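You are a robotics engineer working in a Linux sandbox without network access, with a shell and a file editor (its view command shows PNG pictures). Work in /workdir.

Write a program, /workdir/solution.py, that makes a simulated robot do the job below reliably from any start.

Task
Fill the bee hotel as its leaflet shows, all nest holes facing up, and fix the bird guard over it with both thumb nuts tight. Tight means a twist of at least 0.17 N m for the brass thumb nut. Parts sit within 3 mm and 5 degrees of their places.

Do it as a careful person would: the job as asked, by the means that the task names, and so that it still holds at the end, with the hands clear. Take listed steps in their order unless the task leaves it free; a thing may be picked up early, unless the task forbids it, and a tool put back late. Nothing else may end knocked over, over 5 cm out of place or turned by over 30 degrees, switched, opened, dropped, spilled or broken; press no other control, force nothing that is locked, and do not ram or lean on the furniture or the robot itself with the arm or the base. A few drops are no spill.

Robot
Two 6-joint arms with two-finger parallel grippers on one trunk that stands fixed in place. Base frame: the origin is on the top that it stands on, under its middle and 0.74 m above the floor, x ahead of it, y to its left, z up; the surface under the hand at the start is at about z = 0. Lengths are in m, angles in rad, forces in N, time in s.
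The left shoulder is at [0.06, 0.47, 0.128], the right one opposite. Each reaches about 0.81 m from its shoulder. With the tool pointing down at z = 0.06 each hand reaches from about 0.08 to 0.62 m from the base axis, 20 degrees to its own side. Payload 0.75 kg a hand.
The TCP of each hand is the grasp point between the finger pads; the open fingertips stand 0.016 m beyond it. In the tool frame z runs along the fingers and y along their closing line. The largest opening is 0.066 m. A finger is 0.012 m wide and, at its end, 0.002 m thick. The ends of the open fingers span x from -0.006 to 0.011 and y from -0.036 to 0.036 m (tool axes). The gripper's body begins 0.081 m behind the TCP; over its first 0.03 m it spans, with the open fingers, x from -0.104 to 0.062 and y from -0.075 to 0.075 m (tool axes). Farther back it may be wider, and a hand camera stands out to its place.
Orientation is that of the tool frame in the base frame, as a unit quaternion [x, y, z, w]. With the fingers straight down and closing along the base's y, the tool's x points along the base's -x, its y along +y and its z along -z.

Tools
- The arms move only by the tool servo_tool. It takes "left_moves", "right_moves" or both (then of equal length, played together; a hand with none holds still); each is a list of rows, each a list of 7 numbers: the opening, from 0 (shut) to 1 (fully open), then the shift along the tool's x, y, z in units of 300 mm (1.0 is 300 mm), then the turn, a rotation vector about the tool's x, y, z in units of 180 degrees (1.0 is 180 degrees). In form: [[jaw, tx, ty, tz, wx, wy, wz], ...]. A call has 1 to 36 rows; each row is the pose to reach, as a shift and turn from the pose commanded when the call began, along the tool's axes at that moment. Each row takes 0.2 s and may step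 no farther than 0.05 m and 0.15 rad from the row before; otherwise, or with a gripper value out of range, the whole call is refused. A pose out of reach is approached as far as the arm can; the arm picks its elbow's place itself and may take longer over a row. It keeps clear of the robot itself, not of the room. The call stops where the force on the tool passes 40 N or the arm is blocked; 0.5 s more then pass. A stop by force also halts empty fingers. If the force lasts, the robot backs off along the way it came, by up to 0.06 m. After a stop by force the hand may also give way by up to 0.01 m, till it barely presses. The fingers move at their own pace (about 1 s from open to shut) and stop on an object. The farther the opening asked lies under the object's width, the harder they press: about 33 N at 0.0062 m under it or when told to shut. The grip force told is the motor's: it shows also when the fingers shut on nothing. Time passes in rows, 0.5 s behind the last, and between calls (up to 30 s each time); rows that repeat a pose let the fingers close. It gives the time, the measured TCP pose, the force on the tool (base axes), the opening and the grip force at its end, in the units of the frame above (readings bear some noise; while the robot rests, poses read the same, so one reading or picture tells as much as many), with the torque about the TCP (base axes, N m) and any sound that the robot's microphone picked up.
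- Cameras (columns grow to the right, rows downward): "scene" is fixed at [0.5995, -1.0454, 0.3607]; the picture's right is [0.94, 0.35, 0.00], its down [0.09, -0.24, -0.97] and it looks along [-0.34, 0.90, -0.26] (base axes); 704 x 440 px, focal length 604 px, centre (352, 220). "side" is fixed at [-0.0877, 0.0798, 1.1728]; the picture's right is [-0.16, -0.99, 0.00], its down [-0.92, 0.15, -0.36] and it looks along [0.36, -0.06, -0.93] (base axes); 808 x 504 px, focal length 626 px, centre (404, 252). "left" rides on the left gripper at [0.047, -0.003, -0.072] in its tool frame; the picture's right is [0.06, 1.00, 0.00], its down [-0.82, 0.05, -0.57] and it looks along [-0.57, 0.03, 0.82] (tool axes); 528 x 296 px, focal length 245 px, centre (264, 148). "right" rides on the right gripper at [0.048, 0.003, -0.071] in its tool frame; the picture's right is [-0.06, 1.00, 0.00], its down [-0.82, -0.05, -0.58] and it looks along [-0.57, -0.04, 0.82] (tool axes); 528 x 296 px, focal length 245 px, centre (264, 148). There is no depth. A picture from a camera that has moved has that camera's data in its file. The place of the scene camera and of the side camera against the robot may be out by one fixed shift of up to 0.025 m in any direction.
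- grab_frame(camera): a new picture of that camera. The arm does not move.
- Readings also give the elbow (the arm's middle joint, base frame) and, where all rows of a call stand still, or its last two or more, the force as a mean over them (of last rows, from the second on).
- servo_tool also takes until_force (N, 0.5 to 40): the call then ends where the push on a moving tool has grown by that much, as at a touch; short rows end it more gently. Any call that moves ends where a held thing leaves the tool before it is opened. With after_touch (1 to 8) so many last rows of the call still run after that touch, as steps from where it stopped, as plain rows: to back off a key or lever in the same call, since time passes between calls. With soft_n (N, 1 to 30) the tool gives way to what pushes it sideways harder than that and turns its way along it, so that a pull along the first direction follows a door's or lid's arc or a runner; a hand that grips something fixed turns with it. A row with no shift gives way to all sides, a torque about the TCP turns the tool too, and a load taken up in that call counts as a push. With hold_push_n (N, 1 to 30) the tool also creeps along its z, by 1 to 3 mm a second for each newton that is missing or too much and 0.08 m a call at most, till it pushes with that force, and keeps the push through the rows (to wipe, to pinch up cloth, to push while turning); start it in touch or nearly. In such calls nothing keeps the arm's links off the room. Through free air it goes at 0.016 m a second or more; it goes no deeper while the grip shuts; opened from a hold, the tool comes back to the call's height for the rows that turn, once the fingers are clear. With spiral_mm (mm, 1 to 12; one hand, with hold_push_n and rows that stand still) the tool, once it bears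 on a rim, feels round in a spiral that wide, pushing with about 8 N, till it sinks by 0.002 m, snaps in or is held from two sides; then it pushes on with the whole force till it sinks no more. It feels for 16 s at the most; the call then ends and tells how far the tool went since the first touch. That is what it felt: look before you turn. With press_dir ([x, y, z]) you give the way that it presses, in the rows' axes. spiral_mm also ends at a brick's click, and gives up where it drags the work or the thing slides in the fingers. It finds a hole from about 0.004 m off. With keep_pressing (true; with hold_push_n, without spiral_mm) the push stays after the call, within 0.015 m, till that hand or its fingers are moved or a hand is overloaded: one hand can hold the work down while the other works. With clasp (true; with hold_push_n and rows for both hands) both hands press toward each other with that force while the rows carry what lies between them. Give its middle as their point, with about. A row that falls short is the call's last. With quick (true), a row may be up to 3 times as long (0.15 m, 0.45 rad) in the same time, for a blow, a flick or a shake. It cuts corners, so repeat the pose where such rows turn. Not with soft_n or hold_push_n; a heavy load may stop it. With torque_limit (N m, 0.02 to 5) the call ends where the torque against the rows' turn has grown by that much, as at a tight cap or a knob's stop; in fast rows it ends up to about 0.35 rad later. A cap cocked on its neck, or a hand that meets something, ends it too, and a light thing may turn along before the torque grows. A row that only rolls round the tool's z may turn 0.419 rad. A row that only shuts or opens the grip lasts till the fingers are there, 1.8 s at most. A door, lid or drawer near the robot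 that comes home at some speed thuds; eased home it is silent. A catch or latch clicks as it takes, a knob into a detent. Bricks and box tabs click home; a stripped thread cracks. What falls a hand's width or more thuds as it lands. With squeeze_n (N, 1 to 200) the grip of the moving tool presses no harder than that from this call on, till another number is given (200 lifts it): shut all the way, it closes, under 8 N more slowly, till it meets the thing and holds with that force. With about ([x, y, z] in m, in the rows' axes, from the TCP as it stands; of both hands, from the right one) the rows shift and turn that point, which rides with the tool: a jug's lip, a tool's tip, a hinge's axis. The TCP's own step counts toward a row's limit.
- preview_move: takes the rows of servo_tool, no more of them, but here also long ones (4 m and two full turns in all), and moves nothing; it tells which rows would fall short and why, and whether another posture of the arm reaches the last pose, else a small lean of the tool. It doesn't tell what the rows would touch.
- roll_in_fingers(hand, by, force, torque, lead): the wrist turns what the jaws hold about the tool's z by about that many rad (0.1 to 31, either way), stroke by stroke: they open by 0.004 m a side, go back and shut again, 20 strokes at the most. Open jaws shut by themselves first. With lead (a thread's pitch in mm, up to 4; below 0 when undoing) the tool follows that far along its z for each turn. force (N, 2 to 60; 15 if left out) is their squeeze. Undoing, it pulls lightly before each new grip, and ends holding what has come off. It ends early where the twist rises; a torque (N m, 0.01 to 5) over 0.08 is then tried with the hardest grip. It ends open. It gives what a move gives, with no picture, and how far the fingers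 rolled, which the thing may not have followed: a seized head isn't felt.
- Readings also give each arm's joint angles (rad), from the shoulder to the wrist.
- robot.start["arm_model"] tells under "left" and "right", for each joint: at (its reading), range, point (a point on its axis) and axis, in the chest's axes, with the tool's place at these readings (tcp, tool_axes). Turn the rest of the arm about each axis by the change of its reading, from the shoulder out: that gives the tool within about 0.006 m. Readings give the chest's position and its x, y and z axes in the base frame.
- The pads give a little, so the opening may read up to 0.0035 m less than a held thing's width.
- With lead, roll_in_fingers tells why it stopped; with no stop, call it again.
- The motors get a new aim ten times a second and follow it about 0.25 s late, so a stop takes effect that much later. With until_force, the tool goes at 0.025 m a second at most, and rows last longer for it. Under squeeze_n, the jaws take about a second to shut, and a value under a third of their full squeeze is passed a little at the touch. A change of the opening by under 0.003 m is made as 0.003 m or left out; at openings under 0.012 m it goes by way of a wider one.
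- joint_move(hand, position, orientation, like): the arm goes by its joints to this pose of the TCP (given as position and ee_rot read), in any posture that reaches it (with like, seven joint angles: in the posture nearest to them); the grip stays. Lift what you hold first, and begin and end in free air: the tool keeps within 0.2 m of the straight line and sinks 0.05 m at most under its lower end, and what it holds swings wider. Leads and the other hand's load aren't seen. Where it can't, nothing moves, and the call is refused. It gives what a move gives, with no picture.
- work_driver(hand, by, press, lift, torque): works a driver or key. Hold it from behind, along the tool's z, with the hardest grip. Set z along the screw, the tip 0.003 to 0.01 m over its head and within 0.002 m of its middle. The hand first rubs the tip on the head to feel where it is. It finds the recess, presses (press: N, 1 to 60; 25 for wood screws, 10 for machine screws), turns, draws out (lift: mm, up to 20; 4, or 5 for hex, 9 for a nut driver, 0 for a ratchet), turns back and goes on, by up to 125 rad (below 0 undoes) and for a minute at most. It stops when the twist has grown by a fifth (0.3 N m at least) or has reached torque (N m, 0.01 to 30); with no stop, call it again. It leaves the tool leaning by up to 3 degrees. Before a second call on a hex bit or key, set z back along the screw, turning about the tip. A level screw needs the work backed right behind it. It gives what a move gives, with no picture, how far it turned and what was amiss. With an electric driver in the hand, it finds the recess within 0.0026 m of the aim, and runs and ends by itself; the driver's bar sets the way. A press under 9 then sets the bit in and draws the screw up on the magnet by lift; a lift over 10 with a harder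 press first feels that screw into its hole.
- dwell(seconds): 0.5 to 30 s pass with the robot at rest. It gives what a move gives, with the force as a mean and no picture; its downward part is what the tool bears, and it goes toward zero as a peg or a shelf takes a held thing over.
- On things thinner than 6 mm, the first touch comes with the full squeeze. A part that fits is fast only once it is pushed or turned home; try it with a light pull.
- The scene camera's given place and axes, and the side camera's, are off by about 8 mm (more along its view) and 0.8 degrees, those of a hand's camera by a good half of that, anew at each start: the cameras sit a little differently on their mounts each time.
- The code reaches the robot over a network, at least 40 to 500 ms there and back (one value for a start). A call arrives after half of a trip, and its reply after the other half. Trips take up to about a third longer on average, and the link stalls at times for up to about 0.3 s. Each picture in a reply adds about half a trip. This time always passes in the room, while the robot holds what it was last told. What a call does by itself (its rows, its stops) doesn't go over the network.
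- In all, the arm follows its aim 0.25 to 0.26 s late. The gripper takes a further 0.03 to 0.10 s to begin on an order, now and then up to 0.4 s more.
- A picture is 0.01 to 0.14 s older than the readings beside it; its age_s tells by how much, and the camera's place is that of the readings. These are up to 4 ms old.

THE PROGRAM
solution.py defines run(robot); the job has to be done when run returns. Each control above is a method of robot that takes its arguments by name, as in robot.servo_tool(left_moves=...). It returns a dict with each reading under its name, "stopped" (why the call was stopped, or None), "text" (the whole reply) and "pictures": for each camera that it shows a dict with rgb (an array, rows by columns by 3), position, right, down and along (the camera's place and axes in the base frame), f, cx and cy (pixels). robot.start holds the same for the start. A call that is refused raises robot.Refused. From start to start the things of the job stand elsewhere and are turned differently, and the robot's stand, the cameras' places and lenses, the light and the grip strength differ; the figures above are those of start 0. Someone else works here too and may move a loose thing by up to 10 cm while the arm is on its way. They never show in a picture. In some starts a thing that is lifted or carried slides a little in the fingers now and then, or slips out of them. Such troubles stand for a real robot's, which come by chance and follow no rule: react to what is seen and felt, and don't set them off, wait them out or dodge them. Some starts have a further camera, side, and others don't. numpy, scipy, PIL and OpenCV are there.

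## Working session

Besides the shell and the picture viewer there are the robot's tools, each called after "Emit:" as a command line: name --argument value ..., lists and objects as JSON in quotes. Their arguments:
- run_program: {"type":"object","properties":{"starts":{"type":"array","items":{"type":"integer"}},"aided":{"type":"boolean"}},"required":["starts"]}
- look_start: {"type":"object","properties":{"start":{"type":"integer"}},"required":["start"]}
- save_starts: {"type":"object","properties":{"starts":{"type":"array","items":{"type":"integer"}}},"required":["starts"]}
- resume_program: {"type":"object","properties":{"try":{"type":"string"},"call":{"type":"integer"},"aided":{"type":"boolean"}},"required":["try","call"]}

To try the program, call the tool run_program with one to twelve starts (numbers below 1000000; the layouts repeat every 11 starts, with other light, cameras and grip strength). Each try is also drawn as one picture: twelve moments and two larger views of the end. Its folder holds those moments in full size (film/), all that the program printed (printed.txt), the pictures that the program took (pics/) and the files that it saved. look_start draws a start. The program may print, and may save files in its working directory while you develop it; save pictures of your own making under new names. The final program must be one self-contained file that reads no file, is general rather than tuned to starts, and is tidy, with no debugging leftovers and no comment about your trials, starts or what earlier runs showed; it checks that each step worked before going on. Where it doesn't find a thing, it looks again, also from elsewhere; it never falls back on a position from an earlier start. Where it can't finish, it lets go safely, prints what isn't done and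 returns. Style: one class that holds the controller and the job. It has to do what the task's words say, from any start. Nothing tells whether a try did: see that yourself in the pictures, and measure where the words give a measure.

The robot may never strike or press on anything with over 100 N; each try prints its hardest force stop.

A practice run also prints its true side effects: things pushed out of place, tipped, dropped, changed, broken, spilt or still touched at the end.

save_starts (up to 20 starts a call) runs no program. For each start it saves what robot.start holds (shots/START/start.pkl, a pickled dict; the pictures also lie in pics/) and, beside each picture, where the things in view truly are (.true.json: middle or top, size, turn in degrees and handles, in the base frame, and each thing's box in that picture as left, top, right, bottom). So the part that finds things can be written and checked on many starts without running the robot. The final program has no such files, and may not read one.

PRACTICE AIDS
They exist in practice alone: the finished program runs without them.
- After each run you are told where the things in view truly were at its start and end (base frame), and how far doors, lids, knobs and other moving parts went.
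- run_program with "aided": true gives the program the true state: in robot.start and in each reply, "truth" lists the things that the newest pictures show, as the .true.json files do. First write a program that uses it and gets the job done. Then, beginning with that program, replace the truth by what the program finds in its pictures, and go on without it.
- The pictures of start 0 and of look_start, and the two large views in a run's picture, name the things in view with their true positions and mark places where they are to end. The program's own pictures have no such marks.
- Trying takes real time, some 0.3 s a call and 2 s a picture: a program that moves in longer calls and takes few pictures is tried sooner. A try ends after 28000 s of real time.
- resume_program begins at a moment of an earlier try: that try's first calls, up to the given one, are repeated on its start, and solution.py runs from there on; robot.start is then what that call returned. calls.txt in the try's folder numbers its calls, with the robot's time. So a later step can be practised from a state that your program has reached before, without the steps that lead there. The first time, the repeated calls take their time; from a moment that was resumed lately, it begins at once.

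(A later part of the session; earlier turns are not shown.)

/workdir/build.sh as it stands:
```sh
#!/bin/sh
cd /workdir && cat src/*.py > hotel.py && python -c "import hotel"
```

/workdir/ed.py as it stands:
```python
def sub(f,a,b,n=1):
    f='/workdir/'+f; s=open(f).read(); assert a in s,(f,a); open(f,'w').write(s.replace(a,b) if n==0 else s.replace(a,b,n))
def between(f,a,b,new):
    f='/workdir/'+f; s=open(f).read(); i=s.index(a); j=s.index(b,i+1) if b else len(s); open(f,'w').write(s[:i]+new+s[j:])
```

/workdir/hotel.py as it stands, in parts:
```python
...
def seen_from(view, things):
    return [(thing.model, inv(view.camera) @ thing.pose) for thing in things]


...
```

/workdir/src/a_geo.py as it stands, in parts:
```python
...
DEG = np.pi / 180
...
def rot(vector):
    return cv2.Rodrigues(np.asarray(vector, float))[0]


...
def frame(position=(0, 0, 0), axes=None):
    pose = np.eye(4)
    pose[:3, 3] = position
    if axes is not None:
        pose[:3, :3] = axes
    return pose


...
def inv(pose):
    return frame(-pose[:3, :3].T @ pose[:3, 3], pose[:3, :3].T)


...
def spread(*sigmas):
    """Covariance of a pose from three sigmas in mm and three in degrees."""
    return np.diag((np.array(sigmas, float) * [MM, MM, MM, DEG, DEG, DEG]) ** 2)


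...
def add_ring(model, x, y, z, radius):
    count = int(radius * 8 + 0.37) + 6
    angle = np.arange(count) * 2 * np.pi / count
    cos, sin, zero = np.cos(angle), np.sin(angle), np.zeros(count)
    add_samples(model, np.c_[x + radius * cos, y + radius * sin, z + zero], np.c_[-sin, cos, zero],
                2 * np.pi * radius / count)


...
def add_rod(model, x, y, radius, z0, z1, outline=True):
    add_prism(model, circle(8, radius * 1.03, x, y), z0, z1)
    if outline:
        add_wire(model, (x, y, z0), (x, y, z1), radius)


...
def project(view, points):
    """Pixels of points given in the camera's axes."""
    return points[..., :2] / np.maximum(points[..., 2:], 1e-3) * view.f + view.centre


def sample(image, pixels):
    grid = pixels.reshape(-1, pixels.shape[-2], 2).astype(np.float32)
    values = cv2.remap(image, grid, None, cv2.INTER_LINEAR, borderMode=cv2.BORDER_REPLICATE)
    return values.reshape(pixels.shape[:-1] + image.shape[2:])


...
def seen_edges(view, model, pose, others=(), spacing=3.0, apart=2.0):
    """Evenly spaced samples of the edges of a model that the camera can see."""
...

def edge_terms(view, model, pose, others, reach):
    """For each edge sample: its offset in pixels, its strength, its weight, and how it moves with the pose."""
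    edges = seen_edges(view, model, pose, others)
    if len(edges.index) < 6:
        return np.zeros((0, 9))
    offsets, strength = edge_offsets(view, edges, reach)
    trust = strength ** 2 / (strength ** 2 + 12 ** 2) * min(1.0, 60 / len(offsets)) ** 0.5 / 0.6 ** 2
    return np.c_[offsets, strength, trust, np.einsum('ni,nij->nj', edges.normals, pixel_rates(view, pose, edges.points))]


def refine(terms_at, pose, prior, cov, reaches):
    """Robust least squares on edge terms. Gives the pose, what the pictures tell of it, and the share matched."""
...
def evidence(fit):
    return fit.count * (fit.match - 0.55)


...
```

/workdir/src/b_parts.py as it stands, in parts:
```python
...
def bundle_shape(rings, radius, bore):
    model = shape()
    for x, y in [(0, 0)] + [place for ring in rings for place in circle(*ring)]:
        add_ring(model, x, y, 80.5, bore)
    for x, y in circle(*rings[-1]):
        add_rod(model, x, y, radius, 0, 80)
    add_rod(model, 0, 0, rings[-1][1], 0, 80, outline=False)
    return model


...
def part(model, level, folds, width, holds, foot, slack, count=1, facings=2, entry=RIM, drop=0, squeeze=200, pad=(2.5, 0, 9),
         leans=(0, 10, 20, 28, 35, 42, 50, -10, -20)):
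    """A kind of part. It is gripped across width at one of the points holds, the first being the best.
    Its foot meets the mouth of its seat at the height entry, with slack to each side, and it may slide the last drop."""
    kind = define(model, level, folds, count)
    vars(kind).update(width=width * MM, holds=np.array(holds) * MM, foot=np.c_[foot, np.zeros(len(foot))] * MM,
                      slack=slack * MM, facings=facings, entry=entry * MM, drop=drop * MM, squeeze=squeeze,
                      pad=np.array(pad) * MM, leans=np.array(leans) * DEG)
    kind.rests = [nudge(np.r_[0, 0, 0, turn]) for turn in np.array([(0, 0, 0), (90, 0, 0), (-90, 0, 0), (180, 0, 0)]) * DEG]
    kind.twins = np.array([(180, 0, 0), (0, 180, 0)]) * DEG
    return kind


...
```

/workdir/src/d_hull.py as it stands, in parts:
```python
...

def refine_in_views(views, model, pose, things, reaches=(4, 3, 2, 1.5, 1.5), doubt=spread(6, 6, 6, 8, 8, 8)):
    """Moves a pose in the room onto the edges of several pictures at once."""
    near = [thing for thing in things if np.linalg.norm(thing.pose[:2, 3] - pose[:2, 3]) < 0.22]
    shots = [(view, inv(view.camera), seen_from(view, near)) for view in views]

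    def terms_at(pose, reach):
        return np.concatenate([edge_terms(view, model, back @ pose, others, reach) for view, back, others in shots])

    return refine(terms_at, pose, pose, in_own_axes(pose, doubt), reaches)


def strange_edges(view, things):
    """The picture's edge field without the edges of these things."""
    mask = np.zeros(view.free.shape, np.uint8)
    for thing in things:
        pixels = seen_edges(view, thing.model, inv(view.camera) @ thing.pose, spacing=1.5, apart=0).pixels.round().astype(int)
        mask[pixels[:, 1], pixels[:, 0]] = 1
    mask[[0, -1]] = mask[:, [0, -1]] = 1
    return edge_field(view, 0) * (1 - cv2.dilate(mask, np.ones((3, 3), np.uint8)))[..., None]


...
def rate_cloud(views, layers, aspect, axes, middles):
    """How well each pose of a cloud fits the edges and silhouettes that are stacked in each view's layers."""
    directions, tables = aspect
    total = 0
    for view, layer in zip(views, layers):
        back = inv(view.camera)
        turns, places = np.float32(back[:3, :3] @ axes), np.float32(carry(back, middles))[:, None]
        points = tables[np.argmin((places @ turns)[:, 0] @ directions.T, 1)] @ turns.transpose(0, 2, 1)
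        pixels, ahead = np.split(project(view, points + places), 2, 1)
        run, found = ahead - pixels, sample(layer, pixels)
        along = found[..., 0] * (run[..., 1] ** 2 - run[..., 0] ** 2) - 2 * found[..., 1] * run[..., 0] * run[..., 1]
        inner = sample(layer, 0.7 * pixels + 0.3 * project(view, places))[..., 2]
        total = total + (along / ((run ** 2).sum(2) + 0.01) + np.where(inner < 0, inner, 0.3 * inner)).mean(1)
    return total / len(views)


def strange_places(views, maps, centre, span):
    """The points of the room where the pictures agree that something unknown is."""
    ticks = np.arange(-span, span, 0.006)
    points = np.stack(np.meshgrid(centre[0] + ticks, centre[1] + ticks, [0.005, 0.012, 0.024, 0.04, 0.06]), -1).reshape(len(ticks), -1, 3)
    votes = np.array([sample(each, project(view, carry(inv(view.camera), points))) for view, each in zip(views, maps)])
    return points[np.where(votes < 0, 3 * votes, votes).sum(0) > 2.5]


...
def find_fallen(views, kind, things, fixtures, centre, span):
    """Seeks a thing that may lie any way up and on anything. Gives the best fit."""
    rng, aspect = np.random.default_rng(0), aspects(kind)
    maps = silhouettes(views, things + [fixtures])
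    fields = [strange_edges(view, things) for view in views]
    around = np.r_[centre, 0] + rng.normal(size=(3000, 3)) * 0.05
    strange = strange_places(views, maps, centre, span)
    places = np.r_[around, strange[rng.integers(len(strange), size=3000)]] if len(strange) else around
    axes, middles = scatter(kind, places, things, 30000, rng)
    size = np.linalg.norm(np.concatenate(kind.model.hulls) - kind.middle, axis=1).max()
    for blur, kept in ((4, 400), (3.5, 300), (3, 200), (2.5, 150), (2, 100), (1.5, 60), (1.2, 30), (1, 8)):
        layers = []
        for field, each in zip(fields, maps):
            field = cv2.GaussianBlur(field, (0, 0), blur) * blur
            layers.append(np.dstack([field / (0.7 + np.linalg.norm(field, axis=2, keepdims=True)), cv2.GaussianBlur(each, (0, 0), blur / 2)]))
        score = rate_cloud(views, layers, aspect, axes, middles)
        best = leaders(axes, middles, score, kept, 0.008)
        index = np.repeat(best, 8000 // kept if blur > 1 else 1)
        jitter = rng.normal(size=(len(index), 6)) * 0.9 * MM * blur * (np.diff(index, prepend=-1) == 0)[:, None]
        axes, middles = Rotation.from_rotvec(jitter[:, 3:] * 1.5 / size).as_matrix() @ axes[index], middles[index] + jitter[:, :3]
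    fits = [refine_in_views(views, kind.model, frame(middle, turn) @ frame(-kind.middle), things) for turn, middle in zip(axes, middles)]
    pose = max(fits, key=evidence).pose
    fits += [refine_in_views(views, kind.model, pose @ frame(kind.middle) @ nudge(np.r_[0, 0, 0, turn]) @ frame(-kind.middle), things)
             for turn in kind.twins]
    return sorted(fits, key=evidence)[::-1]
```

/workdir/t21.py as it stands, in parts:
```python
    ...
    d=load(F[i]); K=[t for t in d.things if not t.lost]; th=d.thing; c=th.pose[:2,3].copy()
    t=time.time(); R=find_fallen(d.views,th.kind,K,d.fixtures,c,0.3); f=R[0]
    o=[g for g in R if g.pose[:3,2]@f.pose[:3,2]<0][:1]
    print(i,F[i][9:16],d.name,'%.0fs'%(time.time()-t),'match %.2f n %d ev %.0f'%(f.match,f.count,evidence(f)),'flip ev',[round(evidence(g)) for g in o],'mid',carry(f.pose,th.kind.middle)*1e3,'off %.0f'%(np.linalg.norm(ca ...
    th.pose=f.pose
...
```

View /workdir/v/a.png

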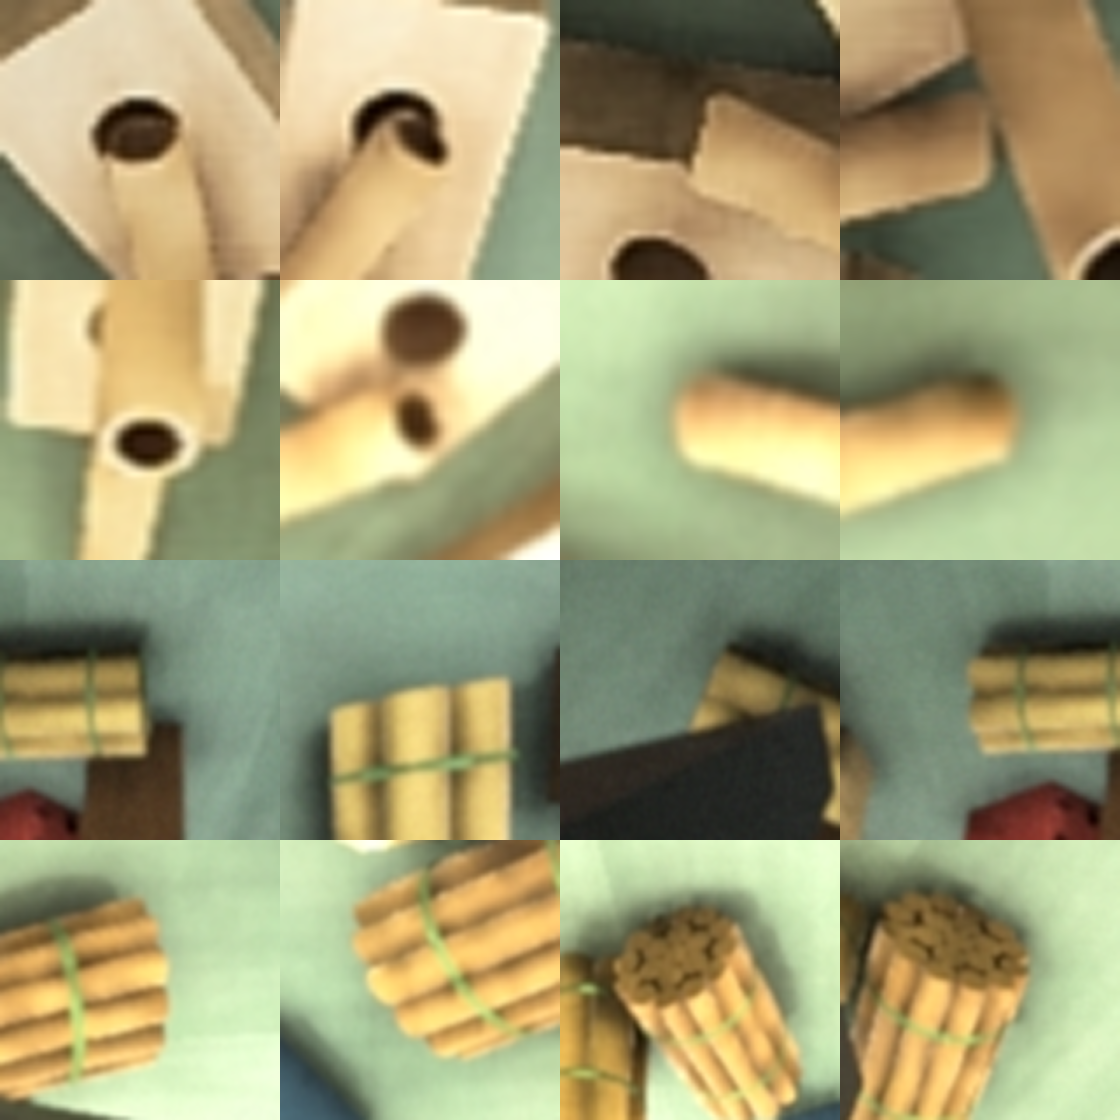

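```bash
cd /workdir && python - <<'E'
from ed import *
sub('src/a_geo.py','def edge_terms(view, model, pose, others, reach):','def edge_terms(view, model, pose, others, reach, apart=2.0):')
sub('src/a_geo.py','''    edges = seen_edges(view, model, pose, others)
    if len(edges.index) < 6:
        return np.zeros((0, 9))''','''    edges = seen_edges(view, model, pose, others, apart=apart)
    if len(edges.index) < 6:
        return np.zeros((0, 9))''')
between('src/d_hull.py','def refine_in_views','def strange_edges','''def refine_in_views(views, model, pose, things, reaches=(4, 3, 2, 1.5, 1.5), apart=2.0):
    """Moves a pose in the room onto the edges of several pictures at once."""
    near = [thing for thing in things if np.linalg.norm(thing.pose[:2, 3] - pose[:2, 3]) < 0.22]
    shots = [(view, inv(view.camera), seen_from(view, near)) for view in views]

    def terms_at(pose, reach):
        return np.concatenate([edge_terms(view, model, back @ pose, others, reach, apart) for view, back, others in shots])

    return refine(terms_at, pose, pose, spread(6, 6, 6, 8, 8, 8), reaches)


def right_way_round(views, kind, pose, things):
    """Fits a pose and those with the thing turned end for end. Gives the one whose fine edges match best."""
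    ways = [pose @ frame(kind.middle, rot(turn)) @ frame(-kind.middle) for turn in np.pi * np.diag([1, 1, 0])]
    fits = [refine_in_views(views, kind.model, way, things) for way in ways]
    print([round(evidence(refine_in_views(views, kind.model, fit.pose, things, (1.5,), 0))) for fit in fits], end=' ')  #D
    return max(fits, key=lambda fit: evidence(refine_in_views(views, kind.model, fit.pose, things, (1.5,), 0)))


''')
between('src/d_hull.py','    fits = [refine_in_views(views, kind.model, frame(middle',None,'''    fits = [refine_in_views(views, kind.model, frame(middle, turn) @ frame(-kind.middle), things) for turn, middle in zip(axes, middles)]
    return right_way_round(views, kind, max(fits, key=evidence).pose, things)
''')
sub('src/d_hull.py','''        total = total + (along / ((run ** 2).sum(2) + 0.01) + np.where(inner < 0, inner, 0.3 * inner)).mean(1)''','''        outer = sample(layer, 1.6 * pixels - 0.6 * project(view, places))[..., 2]
        filled = np.minimum(inner, 0.3 * inner) - 0.2 * np.maximum(outer, 0)
        total = total + (along / ((run ** 2).sum(2) + 0.01) + filled).mean(1)''')
sub('src/d_hull.py','''    return points[np.where(votes < 0, 3 * votes, votes).sum(0) > 2.5]''','''    points = points[np.minimum(votes, 3 * votes).sum(0) > 2.5]
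    return points[np.unique(points[:, :2].round(2), axis=0, return_index=True)[1]]''')
sub('src/b_parts.py','''    kind.twins = np.array([(180, 0, 0), (0, 180, 0)]) * DEG
''','')
sub('src/b_parts.py','''        add_rod(model, x, y, radius, 0, 80)
    add_rod(model, 0, 0, rings''','''        add_rod(model, x, y, radius, 0, 80)
        add_ring(model, x, y, 0, radius)
    add_rod(model, 0, 0, rings''')
sub('t21.py',"R=find_fallen(d.views,th.kind,K,d.fixtures,c,0.3); f=R[0]","f=find_fallen(d.views,th.kind,K,d.fixtures,c,0.3)")
sub('t21.py',"    o=[g for g in R if g.pose[:3,2]@f.pose[:3,2]<0][:1]\n","")
sub('t21.py',"'flip ev',[round(evidence(g)) for g in o],","")
E
./build.sh; python t21.py '018_start*'
```

```text
[306, 312, 496] 0 start0/ long divider 4s match 0.82 n 1714 ev 466 mid [186.77 292.02  30.54] off 4 tilt 0
[92, 89, 177] 1 start0/ oak block 4s match 0.90 n 484 ev 167 mid [ 350.51 -211.96   38.58] off 148 tilt 179
[93, 95, 106] 2 start0/ tube 4s match 0.80 n 387 ev 97 mid [ 173.17 -202.14   29.83] off 45 tilt 90
[-65, -76, -62] 3 start0/ nut 4s match 0.35 n 222 ev -45 mid [ 366.96 -227.25    4.44] off 45 tilt 72
[-18, -8, 35] 4 start0/ birch log 2s match 0.62 n 310 ev 21 mid [588.81 -99.68  38.06] off 130 tilt 179
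[-571, -426, 684] 5 start0/ loft 4s match 0.90 n 1964 ev 679 mid [290.26 291.87  41.19] off 27 tilt 0
[104, 111, 210] 6 start1/ short divider 3s match 0.74 n 1036 ev 198 mid [ 367.09 -179.35   31.19] off 26 tilt 0
[-31, -22, -25] 7 start1/ reed bundle 5s match 0.56 n 1104 ev 8 mid [ 479.69 -194.59   23.92] off 98 tilt 90
[96, 102, 107] 8 start1/ tube 4s match 0.84 n 368 ev 106 mid [ 255.93 -199.78   23.18] off 50 tilt 113
[116, 109, 176] 9 start2/ tube holder 4s match 0.78 n 800 ev 181 mid [ 503.47 -217.94   24.29] off 68 tilt 90
[122, 125, 108] 10 start2/ bamboo bundle 4s match 0.82 n 446 ev 122 mid [531.41 -47.68  25.32] off 153 tilt 89
[158, 156, 265] 11 start2/ short divider 3s match 0.80 n 940 ev 237 mid [ 445.61 -131.25    7.23] off 44 tilt 89
[109, 108, 116] 12 start2/ tube 3s match 0.94 n 301 ev 116 mid [ 257.35 -238.32   47.34] off 2 tilt 180
[24, 19, 93] 13 start2/ nut 3s match 0.81 n 345 ev 91 mid [259.11 -50.98   7.12] off 1 tilt 1
[326, 321, 504] 14 start2/ long divider 4s match 0.83 n 1841 ev 508 mid [213.42 366.51  30.51] off 3 tilt 0
[139, 132, 541] 15 start3/ long divider 4s match 0.90 n 1517 ev 524 mid [243.21 372.55   7.43] off 25 tilt 90
[122, 126, 153] 16 start3/ tube 4s match 0.93 n 321 ev 122 mid [ 250.95 -235.92   47.73] off 2 tilt 1
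[24, 20, 75] 17 start3/ nut 3s match 0.83 n 250 ev 70 mid [ 140.46 -127.33    6.31] off 56 tilt 1
[37, 45, 64] 18 start3/ birch log 4s match 0.70 n 368 ev 54 mid [ 382.2  -229.15   23.28] off 107 tilt 89
[-584, -413, 644] 19 start3/ loft 4s match 0.86 n 2056 ev 632 mid [180.32 196.92  41.19] off 12 tilt 0
```

```bash
cd /workdir && ls && wc -l src/*.py && cat build.sh && cat dev.py
```

```text
__pycache__
armdata.pkl
build.sh
cl.py
dev.py
dv.py
ed.py
ex.py
geo.py
he.pkl
hotel.py
kin0.py
lay.py
lg.py
m1.py
m2.py
m3.py
mont.py
ms.py
old
pics
plot.py
pm.py
rect.py
runs
shots
solution.py
src
start0
sv.py
t1.py
t10.py
t11.py
t12.py
t13.py
t14.py
t15.py
t16.py
t17.py
t18.py
t19.py
t2.py
t20.py
t21.py
t22.py
t3.py
t4.py
t5.py
t6.py
t7.py
t8.py
t9.py
v
  347 src/a_geo.py
  257 src/b_parts.py
  348 src/c_arm.py
  262 src/d_find.py
  165 src/d_hull.py
  613 src/e_job.py
 1992 total
#!/bin/sh
cd /workdir && cat src/*.py > hotel.py && python -c "import hotel"
import pickle,time,gzip,numpy as np
np.set_printoptions(linewidth=200,suppress=True,precision=2)
class Spy:
    """wraps the robot; logs calls (without pictures) and counts them"""
    def __init__(s,robot,n=0):
        s._r=robot; s.start=robot.start; s.Refused=robot.Refused; s.n=n; s.log=[]; s.last=robot.start
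    def __getattr__(s,name):
        f=getattr(s._r,name)
        def g(**kw):
            r=f(**kw); s.n+=1
            s.log.append((s.n,name,kw,{k:v for k,v in r.items() if k!='pictures'}))
            if 't' in r: s.last=r
            return r
        return g
def slim(v):
    return dict(rgb=v.rgb.astype(np.uint8),f=v.f,centre=v.centre,told=v.told,side=v.side,read=v.read,gap=v.gap)
def fat(d):
    import hotel as H
    T=d['told']; v=H.open_view(dict(rgb=d['rgb'],f=d['f'],cx=d['centre'][0]+.5,cy=d['centre'][1]+.5,position=T[:3,3],right=T[:3,0],down=T[:3,1],along=T[:3,2]))
    v.side,v.read,v.gap=d['side'],d['read'],d['gap']; return v
def devclass():
    import hotel as H, cv2, os
    class Dev(H.BeeHotel):
        def __init__(s,robot):
            s.f=open('log.txt','w'); s.nv=0; os.makedirs('vw',exist_ok=True); s.t0=time.time()
            super().__init__(Spy(robot))
        def say(s,*a,quiet=False):
            w=[('%.2f'%x if isinstance(x,float) else str(x)) for x in a]
            print('%d %.0f'%(s.robot.n,s.robot.last['t']),('~' if quiet else '')+' '.join(w),file=s.f,flush=True)
        def keep(s,v):
            a=s.arms[v.side=='right']
            pickle.dump(dict(slim(v),camera=v.camera,mount=a.camera,things=[(t.name,t.pose,t.seat) for t in s.things],held=a.held and [t is a.held for t in s.things].index(True),hold=a.hold),open('vw/%04d.pkl'%s.robot.n,'wb'))
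        def peek(s,cam='scene'):
            s.robot.grab_frame(camera=cam)
        def save(s,tag):
            A=[{k:v for k,v in vars(a).items() if k!='held'} for a in s.arms]
            pickle.dump(dict(n=s.robot.n,arms=A,held=[a.held and [t is a.held for t in s.things].index(True) for a in s.arms],things=[dict({k:v for k,v in vars(t).items() if k not in('kind','model')},host=t.host and [u is t.host for u in s.things].index(True)+1) for t in s.things]),open('state_%s.pkl'%tag,'wb'))
            s.say('CHECKPOINT',tag,'call',s.robot.n)
        def dump(s): pickle.dump(dict(log=s.robot.log,start={k:v for k,v in s.robot.start.items() if k!='pictures'}),open('calls.pkl','wb'))
    def resumed(robot,path):
        S=pickle.load(open(path,'rb')); s=Dev.__new__(Dev); s.f=open('log.txt','w'); os.makedirs('vw',exist_ok=True); s.robot=Spy(robot,S['n'])
        s.arms=[H.Rec(**a) for a in S['arms']]; s.fixtures=H.Rec(model=H.fixtures_shape(s.arms),pose=np.eye(4)); s.things=[]
        for d in S['things']:
            t=H.make_thing(d['name'],d['pose']); vars(t).update(d); s.things.append(t)
        s.case=s.things[0]
        for t in s.things: t.host=t.host and s.things[t.host-1]
        for a,i in zip(s.arms,S['held']): a.held=s.things[i] if i else None
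        return s
    return Dev,resumed
```

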